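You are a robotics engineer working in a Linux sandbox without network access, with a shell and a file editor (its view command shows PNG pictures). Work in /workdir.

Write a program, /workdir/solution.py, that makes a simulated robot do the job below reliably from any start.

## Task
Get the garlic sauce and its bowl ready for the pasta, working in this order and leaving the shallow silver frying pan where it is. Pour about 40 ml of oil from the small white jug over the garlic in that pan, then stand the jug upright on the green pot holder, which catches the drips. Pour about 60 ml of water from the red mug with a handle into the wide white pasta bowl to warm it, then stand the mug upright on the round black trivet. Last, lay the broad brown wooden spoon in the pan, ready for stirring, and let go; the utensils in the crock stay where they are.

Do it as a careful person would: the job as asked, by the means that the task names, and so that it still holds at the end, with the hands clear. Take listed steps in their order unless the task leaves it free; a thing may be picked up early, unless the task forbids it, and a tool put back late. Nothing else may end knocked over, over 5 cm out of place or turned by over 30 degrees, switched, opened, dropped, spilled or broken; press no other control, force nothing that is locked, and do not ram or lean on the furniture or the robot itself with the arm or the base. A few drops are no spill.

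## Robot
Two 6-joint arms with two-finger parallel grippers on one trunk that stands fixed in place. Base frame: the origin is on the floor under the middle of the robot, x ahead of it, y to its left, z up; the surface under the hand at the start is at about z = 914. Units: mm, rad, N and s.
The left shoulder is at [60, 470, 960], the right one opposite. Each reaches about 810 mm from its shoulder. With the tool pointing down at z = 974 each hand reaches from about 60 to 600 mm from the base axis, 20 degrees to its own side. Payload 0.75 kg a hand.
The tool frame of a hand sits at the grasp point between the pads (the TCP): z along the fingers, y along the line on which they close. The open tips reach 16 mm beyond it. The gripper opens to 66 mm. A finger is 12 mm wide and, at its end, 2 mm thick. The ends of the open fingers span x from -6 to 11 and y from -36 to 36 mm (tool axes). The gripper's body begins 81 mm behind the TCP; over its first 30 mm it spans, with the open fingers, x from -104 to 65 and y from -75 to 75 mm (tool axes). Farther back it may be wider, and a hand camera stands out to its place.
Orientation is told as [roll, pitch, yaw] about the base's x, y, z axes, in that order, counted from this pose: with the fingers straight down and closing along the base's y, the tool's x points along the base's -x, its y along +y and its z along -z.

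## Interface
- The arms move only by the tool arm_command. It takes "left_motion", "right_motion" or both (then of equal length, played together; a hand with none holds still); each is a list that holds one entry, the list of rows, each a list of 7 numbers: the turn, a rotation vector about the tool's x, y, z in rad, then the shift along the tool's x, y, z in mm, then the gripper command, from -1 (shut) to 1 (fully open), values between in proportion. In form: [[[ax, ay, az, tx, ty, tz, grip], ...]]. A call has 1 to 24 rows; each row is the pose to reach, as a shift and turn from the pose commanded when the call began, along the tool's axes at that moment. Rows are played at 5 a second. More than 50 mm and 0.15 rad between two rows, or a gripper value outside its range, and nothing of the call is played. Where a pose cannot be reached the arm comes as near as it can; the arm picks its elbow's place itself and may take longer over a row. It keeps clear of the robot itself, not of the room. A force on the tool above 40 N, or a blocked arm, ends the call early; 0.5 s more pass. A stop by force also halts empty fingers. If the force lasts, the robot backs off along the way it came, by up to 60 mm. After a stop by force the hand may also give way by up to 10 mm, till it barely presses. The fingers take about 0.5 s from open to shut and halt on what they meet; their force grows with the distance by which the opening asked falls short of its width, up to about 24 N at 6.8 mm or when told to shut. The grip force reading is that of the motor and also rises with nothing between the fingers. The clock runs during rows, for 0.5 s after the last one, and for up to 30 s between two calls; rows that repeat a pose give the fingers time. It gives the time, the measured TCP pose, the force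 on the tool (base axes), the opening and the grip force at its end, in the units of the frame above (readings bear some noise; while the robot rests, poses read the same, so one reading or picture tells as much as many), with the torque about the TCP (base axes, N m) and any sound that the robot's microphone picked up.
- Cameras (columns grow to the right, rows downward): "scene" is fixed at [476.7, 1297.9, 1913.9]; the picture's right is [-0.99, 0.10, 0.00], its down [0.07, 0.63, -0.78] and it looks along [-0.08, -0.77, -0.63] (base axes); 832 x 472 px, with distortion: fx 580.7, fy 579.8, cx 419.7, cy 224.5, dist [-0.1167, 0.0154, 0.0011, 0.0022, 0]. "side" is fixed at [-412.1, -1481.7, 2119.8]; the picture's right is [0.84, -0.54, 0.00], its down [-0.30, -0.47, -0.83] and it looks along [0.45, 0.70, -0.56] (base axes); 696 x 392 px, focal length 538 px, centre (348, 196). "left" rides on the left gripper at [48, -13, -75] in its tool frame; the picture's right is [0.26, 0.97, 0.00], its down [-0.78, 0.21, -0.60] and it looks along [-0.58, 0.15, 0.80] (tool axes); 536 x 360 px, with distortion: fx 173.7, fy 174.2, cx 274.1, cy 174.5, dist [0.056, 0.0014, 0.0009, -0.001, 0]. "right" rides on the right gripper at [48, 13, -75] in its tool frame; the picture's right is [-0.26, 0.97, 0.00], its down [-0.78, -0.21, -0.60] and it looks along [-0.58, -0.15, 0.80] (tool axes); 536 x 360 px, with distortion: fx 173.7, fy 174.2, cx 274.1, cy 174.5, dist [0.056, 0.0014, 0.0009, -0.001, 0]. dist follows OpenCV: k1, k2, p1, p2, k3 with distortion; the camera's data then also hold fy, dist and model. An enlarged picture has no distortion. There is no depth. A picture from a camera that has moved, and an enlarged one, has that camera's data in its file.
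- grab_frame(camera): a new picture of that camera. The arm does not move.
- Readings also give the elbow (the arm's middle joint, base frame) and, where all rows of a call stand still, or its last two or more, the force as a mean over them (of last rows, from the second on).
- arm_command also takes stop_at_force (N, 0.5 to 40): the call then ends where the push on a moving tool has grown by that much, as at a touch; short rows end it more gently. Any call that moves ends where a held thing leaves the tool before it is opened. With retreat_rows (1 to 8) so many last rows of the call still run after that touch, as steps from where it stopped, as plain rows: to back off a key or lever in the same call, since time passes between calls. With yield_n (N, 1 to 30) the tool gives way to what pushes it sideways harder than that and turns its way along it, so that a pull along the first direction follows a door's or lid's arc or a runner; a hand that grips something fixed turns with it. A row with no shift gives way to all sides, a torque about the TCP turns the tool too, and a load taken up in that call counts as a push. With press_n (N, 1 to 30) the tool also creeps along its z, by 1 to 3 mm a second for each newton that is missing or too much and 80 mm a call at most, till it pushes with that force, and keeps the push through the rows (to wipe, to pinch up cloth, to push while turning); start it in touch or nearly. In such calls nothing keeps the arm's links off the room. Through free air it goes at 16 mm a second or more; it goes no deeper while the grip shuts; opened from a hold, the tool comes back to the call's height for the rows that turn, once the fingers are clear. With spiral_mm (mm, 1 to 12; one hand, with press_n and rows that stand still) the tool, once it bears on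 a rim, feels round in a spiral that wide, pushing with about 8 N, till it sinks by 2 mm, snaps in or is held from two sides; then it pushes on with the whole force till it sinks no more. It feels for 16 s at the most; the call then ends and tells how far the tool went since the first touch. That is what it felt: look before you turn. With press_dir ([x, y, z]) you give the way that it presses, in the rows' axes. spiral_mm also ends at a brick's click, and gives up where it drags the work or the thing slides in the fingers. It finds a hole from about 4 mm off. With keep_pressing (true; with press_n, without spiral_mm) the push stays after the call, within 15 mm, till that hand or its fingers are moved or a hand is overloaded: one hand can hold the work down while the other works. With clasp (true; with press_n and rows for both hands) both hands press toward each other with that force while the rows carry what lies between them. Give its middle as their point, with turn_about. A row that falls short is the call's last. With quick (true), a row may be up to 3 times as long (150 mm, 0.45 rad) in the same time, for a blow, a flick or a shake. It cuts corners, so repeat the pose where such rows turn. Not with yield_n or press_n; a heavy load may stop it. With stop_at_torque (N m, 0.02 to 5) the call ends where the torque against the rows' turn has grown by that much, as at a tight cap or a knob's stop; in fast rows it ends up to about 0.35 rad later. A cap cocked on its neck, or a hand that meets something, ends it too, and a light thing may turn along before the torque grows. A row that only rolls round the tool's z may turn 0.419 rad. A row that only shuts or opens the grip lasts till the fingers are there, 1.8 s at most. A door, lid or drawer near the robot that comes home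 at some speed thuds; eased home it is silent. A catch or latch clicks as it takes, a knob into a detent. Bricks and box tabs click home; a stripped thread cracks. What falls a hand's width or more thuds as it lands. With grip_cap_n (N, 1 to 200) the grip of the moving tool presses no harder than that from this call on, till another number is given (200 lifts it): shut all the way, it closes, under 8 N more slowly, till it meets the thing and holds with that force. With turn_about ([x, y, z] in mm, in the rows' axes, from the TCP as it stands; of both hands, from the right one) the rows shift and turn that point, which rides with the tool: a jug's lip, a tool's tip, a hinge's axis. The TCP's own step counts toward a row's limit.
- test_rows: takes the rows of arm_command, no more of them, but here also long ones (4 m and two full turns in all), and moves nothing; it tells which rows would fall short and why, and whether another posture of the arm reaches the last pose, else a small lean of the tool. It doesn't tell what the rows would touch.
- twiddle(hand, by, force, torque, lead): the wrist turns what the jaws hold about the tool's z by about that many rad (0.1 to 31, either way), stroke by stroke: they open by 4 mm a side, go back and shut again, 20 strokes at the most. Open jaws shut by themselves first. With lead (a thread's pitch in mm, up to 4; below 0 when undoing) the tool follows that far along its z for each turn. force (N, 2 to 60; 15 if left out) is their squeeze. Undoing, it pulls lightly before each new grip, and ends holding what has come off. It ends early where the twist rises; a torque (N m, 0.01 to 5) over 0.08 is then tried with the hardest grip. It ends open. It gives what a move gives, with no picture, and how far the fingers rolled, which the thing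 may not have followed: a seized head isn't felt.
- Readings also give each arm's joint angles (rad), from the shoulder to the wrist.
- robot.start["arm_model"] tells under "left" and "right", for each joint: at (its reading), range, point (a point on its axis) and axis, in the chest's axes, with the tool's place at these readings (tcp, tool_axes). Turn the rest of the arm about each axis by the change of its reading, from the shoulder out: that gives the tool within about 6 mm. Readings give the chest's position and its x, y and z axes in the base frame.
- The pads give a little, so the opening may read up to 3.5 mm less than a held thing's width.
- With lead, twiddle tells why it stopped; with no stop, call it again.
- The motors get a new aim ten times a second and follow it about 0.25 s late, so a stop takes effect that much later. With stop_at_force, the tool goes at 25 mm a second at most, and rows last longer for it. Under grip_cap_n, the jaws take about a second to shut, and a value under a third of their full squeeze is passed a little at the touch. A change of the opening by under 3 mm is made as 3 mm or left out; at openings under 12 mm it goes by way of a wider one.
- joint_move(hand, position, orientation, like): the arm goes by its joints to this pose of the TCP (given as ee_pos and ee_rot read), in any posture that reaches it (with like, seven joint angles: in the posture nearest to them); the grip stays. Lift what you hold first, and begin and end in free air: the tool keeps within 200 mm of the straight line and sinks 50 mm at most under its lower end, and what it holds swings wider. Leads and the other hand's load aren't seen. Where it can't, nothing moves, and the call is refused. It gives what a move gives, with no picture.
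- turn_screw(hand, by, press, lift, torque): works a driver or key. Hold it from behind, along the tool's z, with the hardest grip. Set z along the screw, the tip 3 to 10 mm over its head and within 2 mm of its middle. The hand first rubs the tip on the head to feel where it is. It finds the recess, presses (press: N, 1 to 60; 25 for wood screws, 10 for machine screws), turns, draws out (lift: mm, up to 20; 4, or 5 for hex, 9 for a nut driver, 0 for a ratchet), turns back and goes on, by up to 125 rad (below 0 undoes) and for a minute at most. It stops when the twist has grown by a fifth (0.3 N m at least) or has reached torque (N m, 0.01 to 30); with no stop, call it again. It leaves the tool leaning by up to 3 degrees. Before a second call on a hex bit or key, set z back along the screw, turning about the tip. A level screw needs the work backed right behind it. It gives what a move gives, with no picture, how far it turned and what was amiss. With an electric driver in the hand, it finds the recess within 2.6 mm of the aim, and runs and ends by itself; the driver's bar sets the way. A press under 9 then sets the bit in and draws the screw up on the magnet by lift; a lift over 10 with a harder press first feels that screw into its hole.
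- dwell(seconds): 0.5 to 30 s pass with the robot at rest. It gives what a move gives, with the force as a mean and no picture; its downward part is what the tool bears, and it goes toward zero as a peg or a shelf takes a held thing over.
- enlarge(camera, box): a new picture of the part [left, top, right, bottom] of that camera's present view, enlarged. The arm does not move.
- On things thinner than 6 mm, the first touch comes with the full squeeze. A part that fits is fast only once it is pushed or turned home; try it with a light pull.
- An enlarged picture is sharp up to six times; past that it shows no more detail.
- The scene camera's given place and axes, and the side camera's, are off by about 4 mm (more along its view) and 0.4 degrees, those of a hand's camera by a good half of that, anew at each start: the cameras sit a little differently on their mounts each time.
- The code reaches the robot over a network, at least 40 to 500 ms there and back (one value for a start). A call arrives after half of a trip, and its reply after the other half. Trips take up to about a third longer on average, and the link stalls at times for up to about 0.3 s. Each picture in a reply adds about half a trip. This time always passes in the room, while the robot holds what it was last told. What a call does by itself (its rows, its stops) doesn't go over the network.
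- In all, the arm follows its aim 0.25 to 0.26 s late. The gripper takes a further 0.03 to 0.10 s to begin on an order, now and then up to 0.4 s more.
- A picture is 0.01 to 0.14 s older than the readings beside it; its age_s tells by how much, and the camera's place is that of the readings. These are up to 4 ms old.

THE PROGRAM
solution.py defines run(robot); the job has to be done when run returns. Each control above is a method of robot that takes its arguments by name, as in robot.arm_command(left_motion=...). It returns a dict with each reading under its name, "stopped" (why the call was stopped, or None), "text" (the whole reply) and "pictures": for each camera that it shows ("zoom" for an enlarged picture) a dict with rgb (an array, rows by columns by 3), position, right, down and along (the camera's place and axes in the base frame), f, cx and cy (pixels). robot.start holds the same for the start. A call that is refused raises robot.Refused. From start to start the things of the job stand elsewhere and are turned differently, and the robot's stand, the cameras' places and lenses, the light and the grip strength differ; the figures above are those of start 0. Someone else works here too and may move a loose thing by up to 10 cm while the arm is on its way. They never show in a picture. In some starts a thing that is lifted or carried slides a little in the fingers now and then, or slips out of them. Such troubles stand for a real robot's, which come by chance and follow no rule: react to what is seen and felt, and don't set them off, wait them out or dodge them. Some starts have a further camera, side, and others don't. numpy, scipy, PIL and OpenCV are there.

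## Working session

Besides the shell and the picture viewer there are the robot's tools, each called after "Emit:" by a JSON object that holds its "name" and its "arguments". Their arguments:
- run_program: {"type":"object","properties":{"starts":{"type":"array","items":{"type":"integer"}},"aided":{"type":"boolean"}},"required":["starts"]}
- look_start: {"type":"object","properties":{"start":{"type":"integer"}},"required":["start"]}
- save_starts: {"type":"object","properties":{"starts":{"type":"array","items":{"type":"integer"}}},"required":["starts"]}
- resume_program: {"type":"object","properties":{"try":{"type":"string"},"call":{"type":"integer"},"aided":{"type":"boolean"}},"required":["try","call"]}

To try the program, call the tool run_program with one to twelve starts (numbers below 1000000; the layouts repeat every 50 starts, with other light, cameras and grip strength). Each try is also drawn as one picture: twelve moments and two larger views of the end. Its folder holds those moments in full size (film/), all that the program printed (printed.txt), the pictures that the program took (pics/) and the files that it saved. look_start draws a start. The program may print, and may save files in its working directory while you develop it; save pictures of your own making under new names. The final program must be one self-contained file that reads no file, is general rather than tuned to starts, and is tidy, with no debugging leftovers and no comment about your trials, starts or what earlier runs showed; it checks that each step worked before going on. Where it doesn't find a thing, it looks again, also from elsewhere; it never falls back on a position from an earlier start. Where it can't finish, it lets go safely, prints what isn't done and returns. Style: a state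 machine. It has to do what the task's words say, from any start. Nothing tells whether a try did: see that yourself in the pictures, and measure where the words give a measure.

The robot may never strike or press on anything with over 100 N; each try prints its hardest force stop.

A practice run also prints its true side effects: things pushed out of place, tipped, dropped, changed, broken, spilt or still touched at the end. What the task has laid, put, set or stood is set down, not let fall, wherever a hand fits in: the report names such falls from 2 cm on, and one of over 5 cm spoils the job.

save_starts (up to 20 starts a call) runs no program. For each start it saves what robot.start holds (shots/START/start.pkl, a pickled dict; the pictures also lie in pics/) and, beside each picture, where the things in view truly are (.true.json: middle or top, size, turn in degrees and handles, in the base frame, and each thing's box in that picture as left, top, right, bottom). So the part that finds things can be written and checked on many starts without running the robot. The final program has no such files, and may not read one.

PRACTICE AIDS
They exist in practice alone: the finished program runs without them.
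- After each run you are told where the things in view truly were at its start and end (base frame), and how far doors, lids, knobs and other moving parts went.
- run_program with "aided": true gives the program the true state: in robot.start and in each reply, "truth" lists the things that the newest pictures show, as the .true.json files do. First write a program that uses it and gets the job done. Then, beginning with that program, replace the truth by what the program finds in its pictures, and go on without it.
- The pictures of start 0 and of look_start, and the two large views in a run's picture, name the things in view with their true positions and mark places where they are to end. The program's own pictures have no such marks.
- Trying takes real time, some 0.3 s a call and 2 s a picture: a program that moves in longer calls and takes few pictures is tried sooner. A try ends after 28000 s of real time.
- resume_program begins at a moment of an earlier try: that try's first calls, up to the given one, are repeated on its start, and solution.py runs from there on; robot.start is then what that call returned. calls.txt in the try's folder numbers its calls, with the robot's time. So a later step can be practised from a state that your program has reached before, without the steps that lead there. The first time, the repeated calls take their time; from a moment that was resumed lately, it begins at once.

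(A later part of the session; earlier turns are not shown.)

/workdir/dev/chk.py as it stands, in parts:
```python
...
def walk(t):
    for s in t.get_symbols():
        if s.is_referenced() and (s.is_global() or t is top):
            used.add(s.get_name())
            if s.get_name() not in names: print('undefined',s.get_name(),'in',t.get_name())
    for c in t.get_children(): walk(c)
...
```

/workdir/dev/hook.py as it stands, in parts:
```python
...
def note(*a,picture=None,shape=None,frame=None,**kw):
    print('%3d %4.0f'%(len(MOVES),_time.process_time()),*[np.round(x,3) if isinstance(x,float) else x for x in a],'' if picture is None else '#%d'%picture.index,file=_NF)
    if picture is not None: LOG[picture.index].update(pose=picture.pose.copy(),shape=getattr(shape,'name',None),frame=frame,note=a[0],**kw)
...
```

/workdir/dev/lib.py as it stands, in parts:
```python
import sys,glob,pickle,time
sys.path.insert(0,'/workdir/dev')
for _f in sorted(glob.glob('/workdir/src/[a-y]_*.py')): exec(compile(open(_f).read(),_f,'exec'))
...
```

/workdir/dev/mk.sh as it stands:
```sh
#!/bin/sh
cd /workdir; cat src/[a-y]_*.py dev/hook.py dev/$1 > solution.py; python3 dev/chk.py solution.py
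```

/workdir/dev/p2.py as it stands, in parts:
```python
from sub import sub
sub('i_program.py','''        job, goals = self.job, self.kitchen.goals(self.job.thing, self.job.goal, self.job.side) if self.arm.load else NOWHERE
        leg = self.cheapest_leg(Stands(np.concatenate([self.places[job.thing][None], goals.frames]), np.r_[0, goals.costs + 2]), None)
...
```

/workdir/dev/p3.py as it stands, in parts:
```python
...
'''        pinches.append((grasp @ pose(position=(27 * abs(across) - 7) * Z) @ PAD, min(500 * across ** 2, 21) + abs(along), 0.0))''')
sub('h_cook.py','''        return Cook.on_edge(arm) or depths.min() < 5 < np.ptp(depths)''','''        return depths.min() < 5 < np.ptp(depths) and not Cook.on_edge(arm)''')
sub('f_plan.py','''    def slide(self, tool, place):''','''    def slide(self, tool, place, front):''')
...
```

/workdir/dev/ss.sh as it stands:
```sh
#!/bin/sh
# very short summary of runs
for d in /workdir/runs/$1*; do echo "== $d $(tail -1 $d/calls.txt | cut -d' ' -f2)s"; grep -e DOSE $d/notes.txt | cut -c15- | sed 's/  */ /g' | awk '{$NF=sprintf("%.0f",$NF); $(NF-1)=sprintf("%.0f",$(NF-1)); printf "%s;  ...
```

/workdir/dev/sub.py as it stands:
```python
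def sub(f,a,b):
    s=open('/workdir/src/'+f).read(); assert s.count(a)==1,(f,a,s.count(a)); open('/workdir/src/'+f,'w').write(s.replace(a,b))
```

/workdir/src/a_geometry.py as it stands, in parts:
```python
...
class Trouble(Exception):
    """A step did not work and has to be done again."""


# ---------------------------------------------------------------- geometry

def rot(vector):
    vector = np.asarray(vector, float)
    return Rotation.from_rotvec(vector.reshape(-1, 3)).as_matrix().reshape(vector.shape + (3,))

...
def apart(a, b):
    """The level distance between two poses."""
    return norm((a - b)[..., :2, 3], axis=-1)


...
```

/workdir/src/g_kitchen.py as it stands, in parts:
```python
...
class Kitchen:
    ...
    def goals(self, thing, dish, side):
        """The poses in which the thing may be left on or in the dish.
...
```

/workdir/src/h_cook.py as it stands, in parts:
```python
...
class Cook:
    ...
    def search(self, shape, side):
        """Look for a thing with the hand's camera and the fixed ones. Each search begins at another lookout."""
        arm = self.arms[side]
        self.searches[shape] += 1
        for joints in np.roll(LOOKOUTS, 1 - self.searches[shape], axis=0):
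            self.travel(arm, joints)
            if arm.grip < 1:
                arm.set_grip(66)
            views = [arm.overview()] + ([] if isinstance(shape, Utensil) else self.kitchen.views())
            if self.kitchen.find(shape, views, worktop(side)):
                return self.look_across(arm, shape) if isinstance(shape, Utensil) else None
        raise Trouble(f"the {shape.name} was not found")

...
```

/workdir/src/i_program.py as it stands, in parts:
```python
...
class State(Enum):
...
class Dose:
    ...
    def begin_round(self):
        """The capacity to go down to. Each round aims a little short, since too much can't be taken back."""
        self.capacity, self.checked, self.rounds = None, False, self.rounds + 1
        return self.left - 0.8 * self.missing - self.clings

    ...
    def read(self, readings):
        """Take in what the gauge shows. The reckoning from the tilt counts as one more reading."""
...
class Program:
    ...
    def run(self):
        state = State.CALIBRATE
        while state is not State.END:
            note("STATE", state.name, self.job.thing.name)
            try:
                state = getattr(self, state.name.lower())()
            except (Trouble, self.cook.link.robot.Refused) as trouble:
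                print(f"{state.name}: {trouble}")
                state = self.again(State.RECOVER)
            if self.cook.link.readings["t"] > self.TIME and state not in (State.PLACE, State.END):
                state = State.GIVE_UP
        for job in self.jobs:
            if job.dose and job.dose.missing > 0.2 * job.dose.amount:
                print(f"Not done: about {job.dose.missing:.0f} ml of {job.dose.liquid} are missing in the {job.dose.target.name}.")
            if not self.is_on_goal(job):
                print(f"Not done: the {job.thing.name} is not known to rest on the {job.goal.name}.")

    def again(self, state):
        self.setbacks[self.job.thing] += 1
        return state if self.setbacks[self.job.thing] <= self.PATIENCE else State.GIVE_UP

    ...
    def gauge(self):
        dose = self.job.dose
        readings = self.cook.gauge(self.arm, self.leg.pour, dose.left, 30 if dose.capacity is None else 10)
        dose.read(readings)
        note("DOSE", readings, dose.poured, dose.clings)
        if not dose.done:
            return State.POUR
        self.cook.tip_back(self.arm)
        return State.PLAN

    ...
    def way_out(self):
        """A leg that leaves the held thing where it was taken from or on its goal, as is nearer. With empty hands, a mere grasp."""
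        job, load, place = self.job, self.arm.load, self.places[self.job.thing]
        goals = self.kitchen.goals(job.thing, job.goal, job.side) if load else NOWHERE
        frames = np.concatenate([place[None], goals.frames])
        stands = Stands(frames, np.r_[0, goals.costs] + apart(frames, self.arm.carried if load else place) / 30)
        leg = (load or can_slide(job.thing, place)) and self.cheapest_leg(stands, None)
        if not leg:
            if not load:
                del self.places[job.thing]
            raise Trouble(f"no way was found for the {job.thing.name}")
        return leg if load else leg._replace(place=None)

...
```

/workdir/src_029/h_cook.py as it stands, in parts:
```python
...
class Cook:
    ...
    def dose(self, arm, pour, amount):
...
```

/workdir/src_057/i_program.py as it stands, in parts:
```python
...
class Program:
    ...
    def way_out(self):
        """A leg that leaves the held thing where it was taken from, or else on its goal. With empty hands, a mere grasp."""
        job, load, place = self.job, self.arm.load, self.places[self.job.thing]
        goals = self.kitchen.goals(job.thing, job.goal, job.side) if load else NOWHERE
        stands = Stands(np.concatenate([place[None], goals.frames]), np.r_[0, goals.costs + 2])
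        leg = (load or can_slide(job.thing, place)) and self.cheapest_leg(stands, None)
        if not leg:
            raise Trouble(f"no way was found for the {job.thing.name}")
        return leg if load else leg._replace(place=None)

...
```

```bash
cd /workdir; cp -r src src_062; cd dev; cat > /tmp/ed4.py <<'EOF'
import sys; sys.path.insert(0,'/workdir/dev')
from sub import sub
sub('a_geometry.py','''    """A step did not work and has to be done again."""
''','''    """A step did not work and has to be done again."""
    weight = 1


class NotFound(Trouble):
    """A thing showed from none of the lookouts."""
    weight = 4
''')
sub('h_cook.py','raise Trouble(f"the {shape.name} was not found")','raise NotFound(f"the {shape.name} was not found")')
I='i_program.py'
sub(I,'''                state = self.again(State.RECOVER)
''','''                state = self.again(State.RECOVER, getattr(trouble, "weight", 1))
''')
sub(I,'''    def again(self, state):
        self.setbacks[self.job.thing] += 1
''','''    def again(self, state, weight=1):
        self.setbacks[self.job.thing] += weight
''')
sub(I,'''        if not dose.done:
            return State.POUR
''','''        if not dose.done:
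            return State.POUR
        print(f"About {dose.scale * dose.poured:.0f} ml of {dose.liquid} were poured into the {dose.target.name}.")
''')
sub(I,'self.left - 0.8 * self.missing - self.clings','self.left - 0.88 * self.missing - self.clings')
sub(I,'''as is nearer. With empty hands, a mere grasp."""''','''as is nearer. With empty hands, a mere grasp."""''')
sub(I,'np.r_[0, goals.costs] + apart(','np.r_[0, goals.costs + 10 * job.pours] + apart(')
sub(I,'''"""A leg that leaves the held thing where it was taken from or on its goal, as is nearer. With empty hands, a mere grasp."""''','''"""A leg that leaves the held thing where it was taken from, or else on its goal. With empty hands, a mere grasp."""''')
EOF
python3 /tmp/ed4.py; cat > final.sh <<'EOF'
#!/bin/sh
# builds the final program: no hook, no notes
cd /workdir; cat src/[a-y]_*.py | grep -v '^ *note(' > ${1:-solution.py}; python3 dev/chk.py ${1:-solution.py} 1
python3 - ${1:-solution.py} <<'PY'
import ast,sys
src=open(sys.argv[1]).read(); tree=ast.parse(src)
for f in ast.walk(tree):
    if isinstance(f,ast.FunctionDef):
        st={n.id for n in ast.walk(f) if isinstance(n,ast.Name) and isinstance(n.ctx,ast.Store)}|{a.arg for a in f.args.args}
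        ld={n.id for n in ast.walk(f) if isinstance(n,ast.Name) and isinstance(n.ctx,ast.Load)}
        u=st-ld-{'_','self'}
        if u: print('unused in',f.name,u)
L=src.split('\n'); print(len(L),'lines; long:',[(i+1,len(l)) for i,l in enumerate(L) if len(l)>130])
PY
EOF
chmod +x final.sh; ./final.sh /tmp/final.py; cat chk.py | head -30
```

```text
unused {'run'}
unused methods {'give_up', 'recover', 'plan', 'survey', '__init__'}
unused attrs set()
unused in patch {'eye'}
unused in outline {'eye'}
unused in outline {'eye'}
unused in outline {'eye'}
unused in put_back {'thing'}
2099 lines; long: [(208, 132), (340, 132), (554, 133), (602, 134), (603, 133), (610, 133), (611, 132), (762, 134), (855, 135), (891, 137), (1081, 137), (1106, 142), (1158, 136), (1167, 140), (1175, 154), (1224, 134), (1226, 139), (1306, 133), (1308, 133), (1483, 134), (1588, 133), (1904, 131)]
import symtable,builtins,sys,ast
src=open(sys.argv[1]).read(); top=symtable.symtable(src,'s','exec')
names={s.get_name() for s in top.get_symbols() if s.is_assigned() or s.is_imported() or s.is_namespace()}|set(dir(builtins))
used=set()
def walk(t):
    for s in t.get_symbols():
        if s.is_referenced() and (s.is_global() or t is top):
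            used.add(s.get_name())
            if s.get_name() not in names: print('undefined',s.get_name(),'in',t.get_name())
    for c in t.get_children(): walk(c)
walk(top)
if 'run' not in names: print('no run')
if len(sys.argv)>2:
    print('unused',names-set(dir(builtins))-used)
    tree=ast.parse(src); attrs={n.attr for n in ast.walk(tree) if isinstance(n,ast.Attribute) and isinstance(n.ctx,ast.Load)}
    print('unused methods',{f.name for c in tree.body if isinstance(c,ast.ClassDef) for f in c.body if isinstance(f,ast.FunctionDef)}-attrs)
    print('unused attrs',{n.attr for n in ast.walk(tree) if isinstance(n,ast.Attribute) and isinstance(n.ctx,ast.Store)}-attrs)
```

```bash
cd /workdir/dev; ./mk.sh none.py; (while true; do free -m | awk '/Mem/{print strftime("%H:%M"), $3, $7}'; ps aux | grep -c "[s]olution\|[r]un_path"; sleep 120; done > /tmp/mem.txt 2>&1 &) ; sleep 1
```

```text
(no output)
```

Emit:
{"name": "run_program", "arguments": {"starts": [180,202,205,207,209,212,213,216,218,234]}}

```text
start 180: the program ran to its end; ended at 833 s after 478 calls; force stops 0; side effects: none; picture: runs/063_start180/film.png
truly, at the start (base frame, mm): milk jug middle [460.0, 78.0, 964.0], turned 178.0 degrees; frying pan middle [529.0, -292.0, 978.0], turned -118.0 degrees; pot holder middle [510.0, 230.0, 920.0], turned -90.0 degrees; mug middle [656.0, 61.0, 961.0], turned -80.0 degrees; pasta bowl middle [538.0, 500.0, 936.0], turned -170.0 degrees; trivet middle [710.0, 230.0, 923.0], turned -90.0 degrees; wooden spoon middle [688.0, -594.0, 943.0], turned -90.0 degrees; oven knob middle [403.0, -417.0, 838.0], turned to 0.0 degrees (shut 0.0, open 265.0); front right burner knob middle [403.0, -619.0, 838.0], turned to 0.0 degrees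 (shut 0.0, open 165.0); burner grate middle [572.0, -638.0, 922.0], turned -90.0 degrees; back right burner knob middle [403.0, -719.0, 838.0], turned to 0.0 degrees (shut 0.0, open 165.0); front left burner knob middle [403.0, -215.0, 838.0], turned to 0.0 degrees (shut 0.0, open 165.0); burner grate middle [572.0, -200.0, 922.0], turned -90.0 degrees
truly, at the end (base frame, mm): milk jug middle [520.0, 282.0, 973.0], turned 45.0 degrees; frying pan middle [529.0, -292.0, 978.0], turned -118.0 degrees; pot holder middle [510.0, 230.0, 920.0], turned -90.0 degrees; mug middle [695.0, 255.0, 979.0], turned 30.0 degrees; pasta bowl middle [538.0, 500.0, 936.0], turned -170.0 degrees; trivet middle [710.0, 230.0, 923.0], turned -90.0 degrees; wooden spoon middle [608.0, -139.0, 972.0], turned 61.0 degrees
truly, parts that move: oven knob turns from 0 (shut) to 265 (open) degrees: 0 at the start, 0 to 0 on the way, 0 at the end; front right burner knob turns from 0 (shut) to 165 (open) degrees: 0 at the start, 0 to 0 on the way, 0 at the end; back right burner knob turns from 0 (shut) to 165 (open) degrees: 0 at the start, 0 to 0 on the way, 0 at the end; front left burner knob turns from 0 (shut) to 165 (open) degrees: 0 at the start, 0 to 0 on the way, 0 at the end; back left burner knob turns from 0 (shut) to 165 (open) degrees: 0 at the start, 0 to 0 on the way, 0 at the end; top drawer slides from 0 (shut) to 575 (open) mm: 0 at the start, 0 to 0 on the way, 0 at the end; second drawer slides from 0 (shut) to 575 (open) mm: 0 at the start, 0 to 0 on the way, 0 at the end
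About 40 ml of oil were poured into the pan.
About 62 ml of water were poured into the bowl.

start 202: the program ran to its end; ended at 1141 s after 798 calls; force stops 0; side effects: none; picture: runs/063_start202/film.png
truly, at the start (base frame, mm): milk jug middle [548.0, 123.0, 964.0], turned 178.0 degrees; frying pan middle [579.0, -242.0, 978.0], turned -118.0 degrees; pot holder middle [560.0, 280.0, 920.0], turned -90.0 degrees; mug middle [711.0, 120.0, 961.0], turned 13.0 degrees; pasta bowl middle [559.0, 560.0, 936.0], turned -108.0 degrees; trivet middle [760.0, 280.0, 923.0], turned -90.0 degrees; wooden spoon middle [738.0, -544.0, 943.0], turned -90.0 degrees; front right burner knob middle [453.0, -569.0, 838.0], turned to 0.0 degrees (shut 0.0, open 165.0); oven knob middle [453.0, -367.0, 838.0], turned to 0.0 degrees (shut 0.0, open 265.0); back right burner knob middle [453.0, -669.0, 838.0], turned to 0.0 degrees (shut 0.0, open 165.0); burner grate middle [622.0, -588.0, 922.0], turned -90.0 degrees; back left burner knob middle [453.0, -65.0, 838.0], turned to 0.0 degrees (shut 0.0, open 165.0)
truly, at the end (base frame, mm): milk jug middle [532.0, 283.0, 974.0], turned 165.0 degrees; frying pan middle [574.0, -244.0, 978.0], turned -117.0 degrees; pot holder middle [562.0, 280.0, 920.0], turned -90.0 degrees; mug middle [734.0, 296.0, 979.0], turned 135.0 degrees; pasta bowl middle [559.0, 560.0, 936.0], turned -108.0 degrees; trivet middle [760.0, 280.0, 923.0], turned -90.0 degrees; wooden spoon middle [621.0, -216.0, 970.0], turned -74.0 degrees
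truly, parts that move: front right burner knob turns from 0 (shut) to 165 (open) degrees: 0 at the start, 0 to 0 on the way, 0 at the end; oven knob turns from 0 (shut) to 265 (open) degrees: 0 at the start, 0 to 0 on the way, 0 at the end; back right burner knob turns from 0 (shut) to 165 (open) degrees: 0 at the start, 0 to 0 on the way, 0 at the end; back left burner knob turns from 0 (shut) to 165 (open) degrees: 0 at the start, 0 to 0 on the way, 0 at the end; front left burner knob turns from 0 (shut) to 165 (open) degrees: 0 at the start, 0 to 0 on the way, 0 at the end; top drawer slides from 0 (shut) to 575 (open) mm: 0 at the start, 0 to 0 on the way, 0 at the end; second drawer slides from 0 (shut) to 575 (open) mm: 0 at the start, 0 to 0 on the way, 0 at the end
About 41 ml of oil were poured into the pan.
About 58 ml of water were poured into the bowl.
PLACE: nothing was felt under the spoon
PLACE: nothing was felt under the spoon
PLACE: nothing was felt under the spoon
PLACE: nothing was felt under the spoon
PLACE: nothing was felt under the spoon
PLACE: nothing was felt under the spoon
PLACE: nothing was felt under the spoon
PLACE: nothing was felt under the spoon
PLACE: nothing was felt under the spoon
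PLACE: nothing was felt under the spoon
PLACE: nothing was felt under the spoon
Not done: the spoon is not known to rest on the pan.

start 205: the program ran to its end; ended at 536 s after 330 calls; force stops 0; side effects: none; picture: runs/063_start205/film.png
truly, at the start (base frame, mm): milk jug middle [404.0, 170.0, 964.0], turned 160.0 degrees; frying pan middle [429.0, -192.0, 978.0], turned -118.0 degrees; pot holder middle [410.0, 330.0, 920.0], turned -90.0 degrees; mug middle [530.0, 152.0, 961.0], turned -90.0 degrees; pasta bowl middle [416.0, 565.0, 936.0], turned 1.0 degrees; trivet middle [610.0, 330.0, 923.0], turned -90.0 degrees; wooden spoon middle [588.0, -494.0, 943.0], turned -90.0 degrees; burner grate middle [472.0, -538.0, 922.0], turned -90.0 degrees; front right burner knob middle [303.0, -519.0, 838.0], turned to 0.0 degrees (shut 0.0, open 165.0); back right burner knob middle [303.0, -619.0, 838.0], turned to 0.0 degrees (shut 0.0, open 165.0); oven knob middle [303.0, -317.0, 838.0], turned to 0.0 degrees (shut 0.0, open 265.0); stock pot lid middle [699.0, -538.0, 1094.0], turned 0.0 degrees; back left burner knob middle [303.0, -15.0, 838.0], turned to 0.0 degrees (shut 0.0, open 165.0); stock pot middle [699.0, -538.0, 1003.0], turned 0.0 degrees
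truly, at the end (base frame, mm): milk jug middle [407.0, 311.0, 975.0], turned -45.0 degrees; frying pan middle [429.0, -192.0, 978.0], turned -118.0 degrees; pot holder middle [410.0, 329.0, 920.0], turned -90.0 degrees; mug middle [612.0, 318.0, 979.0], turned -59.0 degrees; pasta bowl middle [416.0, 565.0, 936.0], turned 1.0 degrees; trivet middle [610.0, 330.0, 923.0], turned -90.0 degrees; wooden spoon middle [509.0, -167.0, 972.0], turned -60.0 degrees; back right burner knob middle [303.0, -619.0, 838.0], turned to 0.0 degrees (shut 0.0, open 165.0)
truly, parts that move: front right burner knob turns from 0 (shut) to 165 (open) degrees: 0 at the start, 0 to 0 on the way, 0 at the end; back right burner knob turns from 0 (shut) to 165 (open) degrees: 0 at the start, 0 to 0 on the way, 0 at the end; oven knob turns from 0 (shut) to 265 (open) degrees: 0 at the start, 0 to 0 on the way, 0 at the end; back left burner knob turns from 0 (shut) to 165 (open) degrees: 0 at the start, 0 to 0 on the way, 0 at the end; front left burner knob turns from 0 (shut) to 165 (open) degrees: 0 at the start, 0 to 0 on the way, 0 at the end
About 38 ml of oil were poured into the pan.
About 59 ml of water were poured into the bowl.

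start 207: the program ran to its end; ended at 435 s after 353 calls; force stops 0; side effects: none; picture: runs/063_start207/film.png
truly, at the start (base frame, mm): milk jug middle [395.0, 169.0, 964.0], turned -6.0 degrees; frying pan middle [429.0, -192.0, 978.0], turned -118.0 degrees; pot holder middle [380.0, 323.0, 920.0], turned -92.0 degrees; mug middle [574.0, 176.0, 961.0], turned -169.0 degrees; pasta bowl middle [442.0, 632.0, 936.0], turned -82.0 degrees; trivet middle [610.0, 330.0, 923.0], turned -90.0 degrees; wooden spoon middle [588.0, -494.0, 943.0], turned -90.0 degrees; burner grate middle [472.0, -538.0, 922.0], turned -90.0 degrees; front right burner knob middle [303.0, -519.0, 838.0], turned to 0.0 degrees (shut 0.0, open 165.0); back right burner knob middle [303.0, -619.0, 838.0], turned to 0.0 degrees (shut 0.0, open 165.0); oven knob middle [303.0, -317.0, 838.0], turned to 0.0 degrees (shut 0.0, open 265.0); back left burner knob middle [303.0, -15.0, 838.0], turned to 0.0 degrees (shut 0.0, open 165.0); stock pot lid middle [699.0, -538.0, 1094.0], turned 0.0 degrees; burner grate middle [472.0, -100.0, 922.0], turned -90.0 degrees; stock pot middle [699.0, -538.0, 1003.0], turned 0.0 degrees
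truly, at the end (base frame, mm): milk jug middle [382.0, 307.0, 975.0], turned -45.0 degrees; frying pan middle [429.0, -192.0, 978.0], turned -118.0 degrees; pot holder middle [381.0, 322.0, 920.0], turned -92.0 degrees; mug middle [594.0, 321.0, 979.0], turned -151.0 degrees; pasta bowl middle [442.0, 632.0, 936.0], turned -82.0 degrees; trivet middle [610.0, 330.0, 923.0], turned -90.0 degrees; wooden spoon middle [504.0, -38.0, 972.0], turned 59.0 degrees; back right burner knob middle [303.0, -619.0, 838.0], turned to 0.0 degrees (shut 0.0, open 165.0)
truly, parts that move: front right burner knob turns from 0 (shut) to 165 (open) degrees: 0 at the start, 0 to 0 on the way, 0 at the end; back right burner knob turns from 0 (shut) to 165 (open) degrees: 0 at the start, 0 to 0 on the way, 0 at the end; oven knob turns from 0 (shut) to 265 (open) degrees: 0 at the start, 0 to 0 on the way, 0 at the end; back left burner knob turns from 0 (shut) to 165 (open) degrees: 0 at the start, 0 to 0 on the way, 0 at the end; hood light knob turns from 0 (shut) to 90 (open) degrees: 90 at the start, 90 to 90 on the way, 90 at the end; front left burner knob turns from 0 (shut) to 165 (open) degrees: 0 at the start, 0 to 0 on the way, 0 at the end
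About 40 ml of oil were poured into the pan.
About 58 ml of water were poured into the bowl.

start 209: the program ran to its end; ended at 551 s after 474 calls; force stops 0; side effects: milk jug tipped; spilled 50 ml or g; milk jug was dropped, not set down; something was spilt; picture: runs/063_start209/film.png
truly, at the start (base frame, mm): milk jug middle [353.0, 206.0, 964.0], turned -21.0 degrees; frying pan middle [379.0, -142.0, 978.0], turned -118.0 degrees; pot holder middle [360.0, 380.0, 920.0], turned -90.0 degrees; mug middle [554.0, 222.0, 961.0], turned -3.0 degrees; pasta bowl middle [367.0, 651.0, 936.0], turned 163.0 degrees; trivet middle [560.0, 380.0, 923.0], turned -90.0 degrees; wooden spoon middle [538.0, -444.0, 943.0], turned -90.0 degrees; burner grate middle [422.0, -488.0, 922.0], turned -90.0 degrees; front right burner knob middle [253.0, -469.0, 838.0], turned to 0.0 degrees (shut 0.0, open 165.0); back right burner knob middle [253.0, -569.0, 838.0], turned to 0.0 degrees (shut 0.0, open 165.0); stock pot lid middle [649.0, -488.0, 1094.0], turned 0.0 degrees; oven knob middle [253.0, -267.0, 838.0], turned to 0.0 degrees (shut 0.0, open 265.0); stock pot middle [649.0, -488.0, 1003.0], turned 0.0 degrees; back left burner knob middle [253.0, 35.0, 838.0], turned to 0.0 degrees (shut 0.0, open 165.0); burner grate middle [422.0, -50.0, 922.0], turned -90.0 degrees; burner grate middle [646.0, -488.0, 922.0], turned 90.0 degrees
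truly, at the end (base frame, mm): milk jug middle [472.0, 112.0, 944.0], turned -90.0 degrees; frying pan middle [379.0, -142.0, 978.0], turned -118.0 degrees; pot holder middle [360.0, 380.0, 920.0], turned -90.0 degrees; mug middle [554.0, 222.0, 961.0], turned -3.0 degrees; pasta bowl middle [367.0, 651.0, 936.0], turned 163.0 degrees; trivet middle [560.0, 380.0, 923.0], turned -90.0 degrees; wooden spoon middle [538.0, -444.0, 943.0], turned -90.0 degrees; back right burner knob middle [253.0, -569.0, 838.0], turned to 0.0 degrees (shut 0.0, open 165.0); front right burner knob middle [253.0, -469.0, 838.0], turned to 0.0 degrees (shut 0.0, open 165.0)
truly, parts that move: front right burner knob turns from 0 (shut) to 165 (open) degrees: 0 at the start, 0 to 0 on the way, 0 at the end; back right burner knob turns from 0 (shut) to 165 (open) degrees: 0 at the start, 0 to 0 on the way, 0 at the end; oven knob turns from 0 (shut) to 265 (open) degrees: 0 at the start, 0 to 0 on the way, 0 at the end; back left burner knob turns from 0 (shut) to 165 (open) degrees: 0 at the start, 0 to 0 on the way, 0 at the end; hood light knob turns from 0 (shut) to 90 (open) degrees: 90 at the start, 90 to 90 on the way, 90 at the end; front left burner knob turns from 0 (shut) to 165 (open) degrees: 0 at the start, 0 to 0 on the way, 0 at the end; top drawer slides from 0 (shut) to 575 (open) mm: 0 at the start, 0 to 0 on the way, 0 at the end
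CARRY: the left arm stopped in row 18 (left hand): the held thing left the tool; the commanded pose is now the measured one
SURVEY: the jug was not found
SURVEY: the jug was not found
SURVEY: the jug was not found
Not done: about 43 ml of oil are missing in the pan.
Not done: the jug is not known to rest on the pot holder.
Not done: about 62 ml of water are missing in the bowl.
Not done: the mug is not known to rest on the trivet.
Not done: the spoon is not known to rest on the pan.

start 212: the program ran to its end; ended at 456 s after 343 calls; force stops 0; side effects: none; picture: runs/063_start212/film.png
truly, at the start (base frame, mm): milk jug middle [403.0, 198.0, 964.0], turned 164.0 degrees; frying pan middle [479.0, -142.0, 978.0], turned -118.0 degrees; pot holder middle [460.0, 380.0, 920.0], turned -90.0 degrees; mug middle [589.0, 209.0, 961.0], turned 100.0 degrees; pasta bowl middle [498.0, 722.0, 936.0], turned 5.0 degrees; trivet middle [660.0, 380.0, 923.0], turned -90.0 degrees; wooden spoon middle [638.0, -444.0, 943.0], turned -90.0 degrees; burner grate middle [522.0, -488.0, 922.0], turned -90.0 degrees; front right burner knob middle [353.0, -469.0, 838.0], turned to 0.0 degrees (shut 0.0, open 165.0); back right burner knob middle [353.0, -569.0, 838.0], turned to 0.0 degrees (shut 0.0, open 165.0); oven knob middle [353.0, -267.0, 838.0], turned to 0.0 degrees (shut 0.0, open 265.0); back left burner knob middle [353.0, 35.0, 838.0], turned to 0.0 degrees (shut 0.0, open 165.0); burner grate middle [522.0, -50.0, 922.0], turned -90.0 degrees; front left burner knob middle [353.0, -65.0, 838.0], turned to 0.0 degrees (shut 0.0, open 165.0)
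truly, at the end (base frame, mm): milk jug middle [457.0, 363.0, 975.0], turned -45.0 degrees; frying pan middle [479.0, -142.0, 978.0], turned -118.0 degrees; pot holder middle [460.0, 380.0, 920.0], turned -90.0 degrees; mug middle [615.0, 401.0, 979.0], turned 106.0 degrees; pasta bowl middle [498.0, 722.0, 936.0], turned 5.0 degrees; trivet middle [660.0, 380.0, 923.0], turned -90.0 degrees; wooden spoon middle [562.0, 10.0, 972.0], turned 60.0 degrees
truly, parts that move: front right burner knob turns from 0 (shut) to 165 (open) degrees: 0 at the start, 0 to 0 on the way, 0 at the end; back right burner knob turns from 0 (shut) to 165 (open) degrees: 0 at the start, 0 to 0 on the way, 0 at the end; oven knob turns from 0 (shut) to 265 (open) degrees: 0 at the start, 0 to 0 on the way, 0 at the end; back left burner knob turns from 0 (shut) to 165 (open) degrees: 0 at the start, 0 to 0 on the way, 0 at the end; front left burner knob turns from 0 (shut) to 165 (open) degrees: 0 at the start, 0 to 0 on the way, 0 at the end; hood light knob turns from 0 (shut) to 90 (open) degrees: 90 at the start, 90 to 90 on the way, 90 at the end; top drawer slides from 0 (shut) to 575 (open) mm: 0 at the start, 0 to 0 on the way, 0 at the end; second drawer slides from 0 (shut) to 575 (open) mm: 0 at the start, 0 to 0 on the way, 0 at the end
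About 40 ml of oil were poured into the pan.
About 60 ml of water were poured into the bowl.

start 213: the program ran to its end; ended at 465 s after 337 calls; force stops 0; side effects: none; picture: runs/063_start213/film.png
truly, at the start (base frame, mm): milk jug middle [400.0, 182.0, 964.0], turned -90.0 degrees; frying pan middle [429.0, -142.0, 978.0], turned -118.0 degrees; pot holder middle [385.0, 401.0, 920.0], turned -13.0 degrees; mug middle [530.0, 202.0, 961.0], turned -90.0 degrees; pasta bowl middle [395.0, 678.0, 936.0], turned 177.0 degrees; trivet middle [610.0, 380.0, 923.0], turned -90.0 degrees; wooden spoon middle [588.0, -444.0, 943.0], turned -90.0 degrees; burner grate middle [472.0, -488.0, 922.0], turned -90.0 degrees; front right burner knob middle [303.0, -469.0, 838.0], turned to 0.0 degrees (shut 0.0, open 165.0); back right burner knob middle [303.0, -569.0, 838.0], turned to 0.0 degrees (shut 0.0, open 165.0); oven knob middle [303.0, -267.0, 838.0], turned to 0.0 degrees (shut 0.0, open 265.0); back left burner knob middle [303.0, 35.0, 838.0], turned to 0.0 degrees (shut 0.0, open 165.0); stock pot lid middle [699.0, -488.0, 1094.0], turned 0.0 degrees; stock pot middle [699.0, -488.0, 1003.0], turned 0.0 degrees; burner grate middle [472.0, -50.0, 922.0], turned -90.0 degrees
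truly, at the end (base frame, mm): milk jug middle [402.0, 375.0, 975.0], turned -44.0 degrees; frying pan middle [429.0, -142.0, 978.0], turned -118.0 degrees; pot holder middle [385.0, 401.0, 920.0], turned -13.0 degrees; mug middle [631.0, 370.0, 979.0], turned -45.0 degrees; pasta bowl middle [395.0, 678.0, 936.0], turned 177.0 degrees; trivet middle [610.0, 380.0, 923.0], turned -90.0 degrees; wooden spoon middle [513.0, 5.0, 972.0], turned 59.0 degrees; back right burner knob middle [303.0, -569.0, 838.0], turned to 0.0 degrees (shut 0.0, open 165.0)
truly, parts that move: front right burner knob turns from 0 (shut) to 165 (open) degrees: 0 at the start, 0 to 0 on the way, 0 at the end; back right burner knob turns from 0 (shut) to 165 (open) degrees: 0 at the start, 0 to 0 on the way, 0 at the end; oven knob turns from 0 (shut) to 265 (open) degrees: 0 at the start, 0 to 0 on the way, 0 at the end; back left burner knob turns from 0 (shut) to 165 (open) degrees: 0 at the start, 0 to 0 on the way, 0 at the end; front left burner knob turns from 0 (shut) to 165 (open) degrees: 0 at the start, 0 to 0 on the way, 0 at the end; top drawer slides from 0 (shut) to 575 (open) mm: 0 at the start, 0 to 0 on the way, 0 at the end; second drawer slides from 0 (shut) to 575 (open) mm: 0 at the start, 0 to 0 on the way, 0 at the end
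About 41 ml of oil were poured into the pan.
About 60 ml of water were poured into the bowl.

start 216: the program ran to its end; ended at 587 s after 401 calls; force stops 0; side effects: none; picture: runs/063_start216/film.png
truly, at the start (base frame, mm): milk jug middle [340.0, 99.0, 964.0], turned 157.0 degrees; frying pan middle [379.0, -242.0, 978.0], turned -118.0 degrees; pot holder middle [360.0, 280.0, 920.0], turned -90.0 degrees; mug middle [469.0, 106.0, 961.0], turned -84.0 degrees; pasta bowl middle [390.0, 601.0, 936.0], turned -79.0 degrees; trivet middle [560.0, 280.0, 923.0], turned -90.0 degrees; wooden spoon middle [538.0, -544.0, 943.0], turned -90.0 degrees; burner grate middle [422.0, -588.0, 922.0], turned -90.0 degrees; front right burner knob middle [253.0, -569.0, 838.0], turned to 0.0 degrees (shut 0.0, open 165.0); oven knob middle [253.0, -367.0, 838.0], turned to 0.0 degrees (shut 0.0, open 265.0); stock pot lid middle [649.0, -588.0, 1094.0], turned 0.0 degrees; back right burner knob middle [253.0, -669.0, 838.0], turned to 0.0 degrees (shut 0.0, open 165.0); stock pot middle [649.0, -588.0, 1003.0], turned 0.0 degrees; burner grate middle [422.0, -150.0, 922.0], turned -90.0 degrees; spoon rest middle [661.0, -398.0, 930.0], turned -1.0 degrees; burner grate middle [646.0, -588.0, 922.0], turned 90.0 degrees
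truly, at the end (base frame, mm): milk jug middle [364.0, 272.0, 975.0], turned -30.0 degrees; frying pan middle [379.0, -242.0, 978.0], turned -118.0 degrees; pot holder middle [360.0, 280.0, 920.0], turned -90.0 degrees; mug middle [575.0, 275.0, 979.0], turned -44.0 degrees; pasta bowl middle [390.0, 601.0, 936.0], turned -79.0 degrees; trivet middle [560.0, 280.0, 923.0], turned -90.0 degrees; wooden spoon middle [403.0, -91.0, 971.0], turned 105.0 degrees; back right burner knob middle [253.0, -669.0, 838.0], turned to 0.0 degrees (shut 0.0, open 165.0); front right burner knob middle [253.0, -569.0, 838.0], turned to 0.0 degrees (shut 0.0, open 165.0); burner grate middle [424.0, -588.0, 922.0], turned -90.0 degrees
truly, parts that move: front right burner knob turns from 0 (shut) to 165 (open) degrees: 0 at the start, 0 to 0 on the way, 0 at the end; oven knob turns from 0 (shut) to 265 (open) degrees: 0 at the start, 0 to 0 on the way, 0 at the end; back right burner knob turns from 0 (shut) to 165 (open) degrees: 0 at the start, 0 to 0 on the way, 0 at the end; back left burner knob turns from 0 (shut) to 165 (open) degrees: 0 at the start, 0 to 0 on the way, 0 at the end; front left burner knob turns from 0 (shut) to 165 (open) degrees: 0 at the start, 0 to 0 on the way, 0 at the end; hood light knob turns from 0 (shut) to 90 (open) degrees: 90 at the start, 90 to 90 on the way, 90 at the end; top drawer slides from 0 (shut) to 575 (open) mm: 0 at the start, 0 to 0 on the way, 0 at the end; second drawer slides from 0 (shut) to 575 (open) mm: 0 at the start, 0 to 0 on the way, 0 at the end
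About 38 ml of oil were poured into the pan.
About 65 ml of water were poured into the bowl.

start 218: the program ran to its end; ended at 444 s after 325 calls; force stops 0; side effects: none; picture: runs/063_start218/film.png
truly, at the start (base frame, mm): milk jug middle [411.0, 175.0, 964.0], turned 170.0 degrees; frying pan middle [429.0, -192.0, 978.0], turned -118.0 degrees; pot holder middle [407.0, 372.0, 920.0], turned -3.0 degrees; mug middle [558.0, 157.0, 961.0], turned -152.0 degrees; pasta bowl middle [409.0, 631.0, 936.0], turned 93.0 degrees; trivet middle [610.0, 330.0, 923.0], turned -90.0 degrees; wooden spoon middle [588.0, -494.0, 943.0], turned -90.0 degrees; burner grate middle [472.0, -538.0, 922.0], turned -90.0 degrees; front right burner knob middle [303.0, -519.0, 838.0], turned to 0.0 degrees (shut 0.0, open 165.0); back right burner knob middle [303.0, -619.0, 838.0], turned to 0.0 degrees (shut 0.0, open 165.0); oven knob middle [303.0, -317.0, 838.0], turned to 0.0 degrees (shut 0.0, open 265.0); back left burner knob middle [303.0, -15.0, 838.0], turned to 0.0 degrees (shut 0.0, open 165.0); stock pot lid middle [699.0, -538.0, 1094.0], turned 0.0 degrees; burner grate middle [472.0, -100.0, 922.0], turned -90.0 degrees; stock pot middle [699.0, -538.0, 1003.0], turned 0.0 degrees
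truly, at the end (base frame, mm): milk jug middle [416.0, 345.0, 974.0], turned -44.0 degrees; frying pan middle [429.0, -192.0, 978.0], turned -118.0 degrees; pot holder middle [408.0, 372.0, 920.0], turned -3.0 degrees; mug middle [597.0, 309.0, 979.0], turned -105.0 degrees; pasta bowl middle [409.0, 631.0, 936.0], turned 93.0 degrees; trivet middle [610.0, 330.0, 923.0], turned -90.0 degrees; wooden spoon middle [453.0, -30.0, 973.0], turned 104.0 degrees; back right burner knob middle [303.0, -619.0, 838.0], turned to 0.0 degrees (shut 0.0, open 165.0)
truly, parts that move: front right burner knob turns from 0 (shut) to 165 (open) degrees: 0 at the start, 0 to 0 on the way, 0 at the end; back right burner knob turns from 0 (shut) to 165 (open) degrees: 0 at the start, 0 to 0 on the way, 0 at the end; oven knob turns from 0 (shut) to 265 (open) degrees: 0 at the start, 0 to 0 on the way, 0 at the end; back left burner knob turns from 0 (shut) to 165 (open) degrees: 0 at the start, 0 to 0 on the way, 0 at the end; front left burner knob turns from 0 (shut) to 165 (open) degrees: 0 at the start, 0 to 0 on the way, 0 at the end; top drawer slides from 0 (shut) to 575 (open) mm: 0 at the start, 0 to 0 on the way, 0 at the end; second drawer slides from 0 (shut) to 575 (open) mm: 0 at the start, 0 to 0 on the way, 0 at the end
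About 41 ml of oil were poured into the pan.
About 59 ml of water were poured into the bowl.

start 234: the program ran to its end; ended at 575 s after 474 calls; force stops 0; side effects: none; picture: runs/063_start234/film.png
truly, at the start (base frame, mm): milk jug middle [406.0, 217.0, 964.0], turned 17.0 degrees; frying pan middle [479.0, -142.0, 978.0], turned -118.0 degrees; pot holder middle [460.0, 380.0, 920.0], turned -90.0 degrees; mug middle [654.0, 204.0, 961.0], turned 174.0 degrees; pasta bowl middle [475.0, 640.0, 936.0], turned 161.0 degrees; trivet middle [660.0, 380.0, 923.0], turned -90.0 degrees; wooden spoon middle [638.0, -444.0, 943.0], turned -90.0 degrees; burner grate middle [522.0, -488.0, 922.0], turned -90.0 degrees; front right burner knob middle [353.0, -469.0, 838.0], turned to 0.0 degrees (shut 0.0, open 165.0); back right burner knob middle [353.0, -569.0, 838.0], turned to 0.0 degrees (shut 0.0, open 165.0); oven knob middle [353.0, -267.0, 838.0], turned to 0.0 degrees (shut 0.0, open 265.0); back left burner knob middle [353.0, 35.0, 838.0], turned to 0.0 degrees (shut 0.0, open 165.0)
truly, at the end (base frame, mm): milk jug middle [462.0, 374.0, 975.0], turned -45.0 degrees; frying pan middle [479.0, -142.0, 978.0], turned -118.0 degrees; pot holder middle [460.0, 380.0, 920.0], turned -90.0 degrees; mug middle [667.0, 373.0, 979.0], turned -78.0 degrees; pasta bowl middle [475.0, 640.0, 936.0], turned 161.0 degrees; trivet middle [660.0, 380.0, 923.0], turned -90.0 degrees; wooden spoon middle [560.0, 22.0, 974.0], turned 60.0 degrees
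truly, parts that move: front right burner knob turns from 0 (shut) to 165 (open) degrees: 0 at the start, 0 to 0 on the way, 0 at the end; back right burner knob turns from 0 (shut) to 165 (open) degrees: 0 at the start, 0 to 0 on the way, 0 at the end; oven knob turns from 0 (shut) to 265 (open) degrees: 0 at the start, 0 to 0 on the way, 0 at the end; back left burner knob turns from 0 (shut) to 165 (open) degrees: 0 at the start, 0 to 0 on the way, 0 at the end; hood light knob turns from 0 (shut) to 90 (open) degrees: 90 at the start, 90 to 90 on the way, 90 at the end; front left burner knob turns from 0 (shut) to 165 (open) degrees: 0 at the start, 0 to 0 on the way, 0 at the end; top drawer slides from 0 (shut) to 575 (open) mm: 0 at the start, 0 to 0 on the way, 0 at the end; second drawer slides from 0 (shut) to 575 (open) mm: 0 at the start, 0 to 0 on the way, 0 at the end
About 40 ml of oil were poured into the pan.
About 60 ml of water were poured into the bowl.
```

```bash
cd /workdir/runs; pkill -f "sleep 120"; pkill -f "mem.txt"; head -30 /tmp/mem.txt | tr '\n' ';'; echo; ../dev/ss.sh 063 0 | grep -v '^$'; echo; d=063_start209; awk '/RECOVER/{exit} {print}' $d/notes.txt | grep -v -e "plan .* inf" -e moved -e " lower" -e "look " -e examine -e dish| tail -22 | cut -c1-170 | sed 's/  */ /g'
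```

```text
21:44 369 3615;0;21:46 2055 1929;0;21:48 2209 1775;0;21:50 2114 1869;0;21:52 2101 1883;0;21:54 2025 1959;0;21:56 2276 1708;0;21:58 2286 1698;0;22:00 2400 1584;0;22:02 2668 1316;0;22:04 2581 1403;0;22:06 2683 1301;0;22:08 2618 1366;0;22:10 1645 2338;0;22:12 1430 2554;0;
== /workdir/runs/063_start180 833.1s
[80. 80.5 80.5] 0 3; [36. 36.5 37.5] 44 -4; [116. 117.5 116.5] 0 6; [66.5 66.5 64.5] 51 6; [52. 51. 50.5] 65 1; 
== /workdir/runs/063_start202 1141.3s
[77.5 77.5 77. ] 0 3; [32. 33.5 32.5] 44 -5; [107. 106. 106.] 0 6; [49.5 50.5 51. ] 56 8; [45. 45. 45.5] 61 7; 
== /workdir/runs/063_start205 536.0s
[98. 97.5 90. ] 0 3; [56.5 54.5 52. ] 41 2; [99. 98. 99.5] 0 6; [44.5 46.5 47. ] 53 7; [40.5 41. 41.5] 58 7; [38. 37.5 37. ] 62 8; 
== /workdir/runs/063_start207 435.3s
[101. 98.5 93.5] 0 3; [75. 73.5 73. ] 26 10; [59. 53.5 54.5] 41 9; [56.5 52.5 54.5] 44 8; [104.5 104.5 104.5] 0 6; [47. 47.5 48. ] 57 5; [44.5 44. 45. ] 60 7; 
== /workdir/runs/063_start209 550.4s
== /workdir/runs/063_start212 455.6s
[72. 70.5 68. ] 0 3; [33. 29. 31.5] 39 3; [25. 29. 24.5] 43 2; [113. 112.5 113.5] 0 6; [59.5 56. 61.5] 55 7; [50. 50. 50.] 63 7; 
== /workdir/runs/063_start213 464.9s
[102. 99. 95.5] 0 3; [63. 62. 55.5] 39 3; [57. 54.5 51.5] 44 1; [117. 117. 116.5] 0 6; [68. 67.5 67.5] 49 8; [54. 52.5 54. ] 63 7; 
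== /workdir/runs/063_start216 586.8s
[74. 72.5 71.5] 0 3; [30. 32. 29.5] 41 1; [84. 83. 84.] 0 6; [37. 37.5 34. ] 47 6; [15. 16. 12.] 68 0; 
== /workdir/runs/063_start218 443.8s
[80.5 76. 74. ] 0 3; [38.5 43. 37. ] 38 4; [33. 30.5 31.5] 44 3; [88.5 88. 87.5] 0 6; [39.5 40. 40.5] 48 11; [26. 27.5 26. ] 61 11; 
== /workdir/runs/063_start234 574.8s
[98. 94. 92.5] 0 3; [55. 53.5 53.5] 40 2; [58.5 55. 52.5] 40 3; [57.5 51.5 49. ] 43 4; [105. 106.5 104.5] 0 6; [49. 49. 47.5] 56 -0; [48. 48. 48.5] 58 2; [42.5 41.5 43. ] 62 2; 

 0 0 STATE CALIBRATE jug 
 7 1 fingertips 0.595 [ 0.44 -1.46 -0.49] [ 48.16 -11.11 -75.06] 
 15 3 fingertips 0.553 [-0.98 0.21 -0.28] [ 47.84 14.11 -73.03] 
 17 4 STATE SURVEY jug 
 17 14 STATE PLAN jug 
 17 17 plan 1 0 6.266 left az 38 lean 0.17 sight 2.7 lip 170 head 156 spot [428. -52. 997.] rise 50 pull 210 place [350. 386. 926.] 
 17 17 STATE APPROACH jug 
 19 17 STATE TAKE jug 
 21 18 miss [-0.07 0.26 -0.11 -2.41 -0.53 -1.07] [0.9, 0.3, 6.4] 
 22 18 miss [-0.13 -0.21 0.25 -0.32 0.95 -0.85] [-0.5, -0.3, 5.2] 
 23 18 gap 4.6 
 23 19 in hand support 0.48 [-1.43 1.8 0.32] [-0.09 -0.1 0.13] tip [22.38 16.69 76.2 ] tilt 2.2 gap 4.6 #19
 24 20 in hand support 0.46 [ 0.07 -0.04 0.28] [-0. 0.17 0.63] tip [22.22 16.92 76.68] tilt 2.1 gap 4.6 #22
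 24 20 STATE PLAN jug 
 24 20 plan 1 0 6.41 left az 39 lean 0.19 sight 3.6 lip 169 head 156 spot [428. -52. 997.] rise 50 pull 210 place [350. 386. 926.] 
 24 20 plan 0.5 0 6.035 left az 39 lean 0.19 sight 3.6 lip 169 head 156 spot [428. -52. 997.] rise 50 pull 210 place [350. 386. 926.] 
 24 20 STATE CARRY jug 
```

```bash
cd /workdir/runs; d=063_start202; awk '/STATE PLAN spoon/{f=1} f' $d/notes.txt | grep -v -e "plan .* inf" -e moved -e "look " | head -52 | cut -c1-140 | sed 's/  */ /g'
```

```text
208 196 STATE PLAN spoon 
208 199 plan 0.5 0 24.38 right axis [-0.1 -0.32 -0.94] cam 24 place [ 663.96 -211.45 975.37] yaw 120 
208 201 plan 0 0 23.51 right axis [-0.03 -0.32 -0.95] cam 108 place [ 663.96 -211.45 975.37] yaw 120 
208 204 plan -0.5 0 22.835 right axis [-0.03 -0.32 -0.95] cam 108 place [ 663.96 -211.45 975.37] yaw 120 
208 204 STATE APPROACH spoon 
209 204 STATE TAKE spoon 
214 204 miss [ 0.29 -0.19 0.07 -0.17 0.35 -2.16] [-23.1, -0.2, -2.6] 
217 204 miss [ 0. -0.44 -0.03 -0.92 0.22 -0.41] [-16.8, -0.1, 0.3] 
220 204 miss [-0.13 -0.19 -0.57 0.44 -0.07 9.71] [-29.1, -0.4, -2.1] 
223 204 miss [ 0.1 -0.1 -0.19 0.16 0.83 9.06] [-29.7, 1.4, -1.2] 
226 204 miss [-0.22 0.06 -0.29 1.11 0.75 9.56] [-31.8, 1.2, -2.7] 
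229 205 miss [-1.24 0.14 -0.36 0.78 0.59 9.83] [-30.4, -1.8, -0.5] 
230 205 gap 5.1 
230 205 depths [ 0. -0.] 
233 205 STATE PLAN spoon 
233 205 plan 1 0 5.333 right axis [-0.1 1. 0. ] cam 19 place [ 663.96 -211.45 989.85] yaw 120 
233 205 STATE CARRY spoon 
235 205 STATE PLACE spoon 
237 205 lower -7 [ 0.47 -1.01 4.46] [27.2, 16.3, 2.7] 
238 205 lower -4 [-0.82 0.36 2. ] [26.5, 16.1, 2.9] 
239 205 lower -1 [ 1.28 -0.07 3.6 ] [-0.7, -0.6, -2.6] 
240 205 lower 2 [-1.04 -0.37 -7.03] [4.3, 2.8, 6.7] 
241 205 lower 5 [-0.05 0.03 -8.41] [3.2, 2.2, 1.1] 
242 205 lower 8 [-0.14 0.16 -8.25] [3.4, 2.6, 2.4] 
243 205 lower 11 [ 0.07 -1.32 -13.37] [10.0, 6.3, 3.4] 
244 205 lower 14 [ 0.08 0.88 -18.95] [-21.7, -14.3, -4.4] 
245 205 lower 17 [ -1.58 -0.33 -19.08] [21.3, 12.7, -0.2] 
246 205 lower 20 [ 0.89 -0.87 -17.78] [-15.0, -8.1, -1.8] 
247 205 lower 23 [ -0.42 -0.88 -29.98] [3.3, 1.9, 4.4] 
248 205 lower 26 [ -1.2 1.32 -29.78] [22.4, 13.0, 0.4] 
249 205 lower 29 [ -0.66 1.01 -30.91] [22.2, 15.9, -0.1] 
250 205 lower 32 [ -0. -0.64 -31.75] [22.2, 14.2, 0.3] 
251 205 lower 35 [ -0.15 -0.41 -33.85] [-8.0, -5.4, -2.2] 
252 205 lower 38 [ 1.09 -0.07 -42.12] [-7.6, -5.5, 2.7] 
253 205 lower 41 [ -0.03 0.13 -42.34] [24.5, 15.7, 0.7] 
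254 205 lower 44 [ -0.01 0.14 -41.97] [-8.3, -7.5, -2.7] 
255 205 lower 47 [ 0.92 -0.2 -47.63] [0.7, 1.9, 7.9] 
255 205 STATE RECOVER spoon 
256 205 STATE PLAN spoon 
256 205 plan 1 0 5.333 right axis [-0.1 1. 0. ] cam 19 place [ 663.96 -211.45 989.85] yaw 120 
256 205 STATE CARRY spoon 
257 206 STATE PLACE spoon 
259 206 lower -7 [-0.25 0.07 6.64] [17.2, 9.9, -0.4] 
260 206 lower -4 [ 0.09 -0.48 3.02] [20.5, 13.4, 4.0] 
261 206 lower -1 [-0.29 -0.08 -0.68] [16.8, 9.8, 4.6] 
262 206 lower 2 [-0.03 -0.01 -5.29] [-21.6, -14.5, -6.4] 
263 206 lower 5 [-0.2 -0.05 -8.2 ] [24.1, 14.0, 2.2] 
264 206 lower 8 [ 0.36 0.56 -7.19] [23.8, 14.8, 3.2] 
265 206 lower 11 [ 0.69 -1.18 -12.22] [24.3, 16.5, 2.1] 
266 206 lower 14 [ -0.36 0.14 -15.3 ] [12.3, 6.9, -1.5] 
267 206 lower 17 [ -0.42 0.25 -16.39] [14.4, 8.6, 4.7] 
268 206 lower 20 [ -0.2 -1.71 -26.84] [4.9, 3.5, 7.5] 
```

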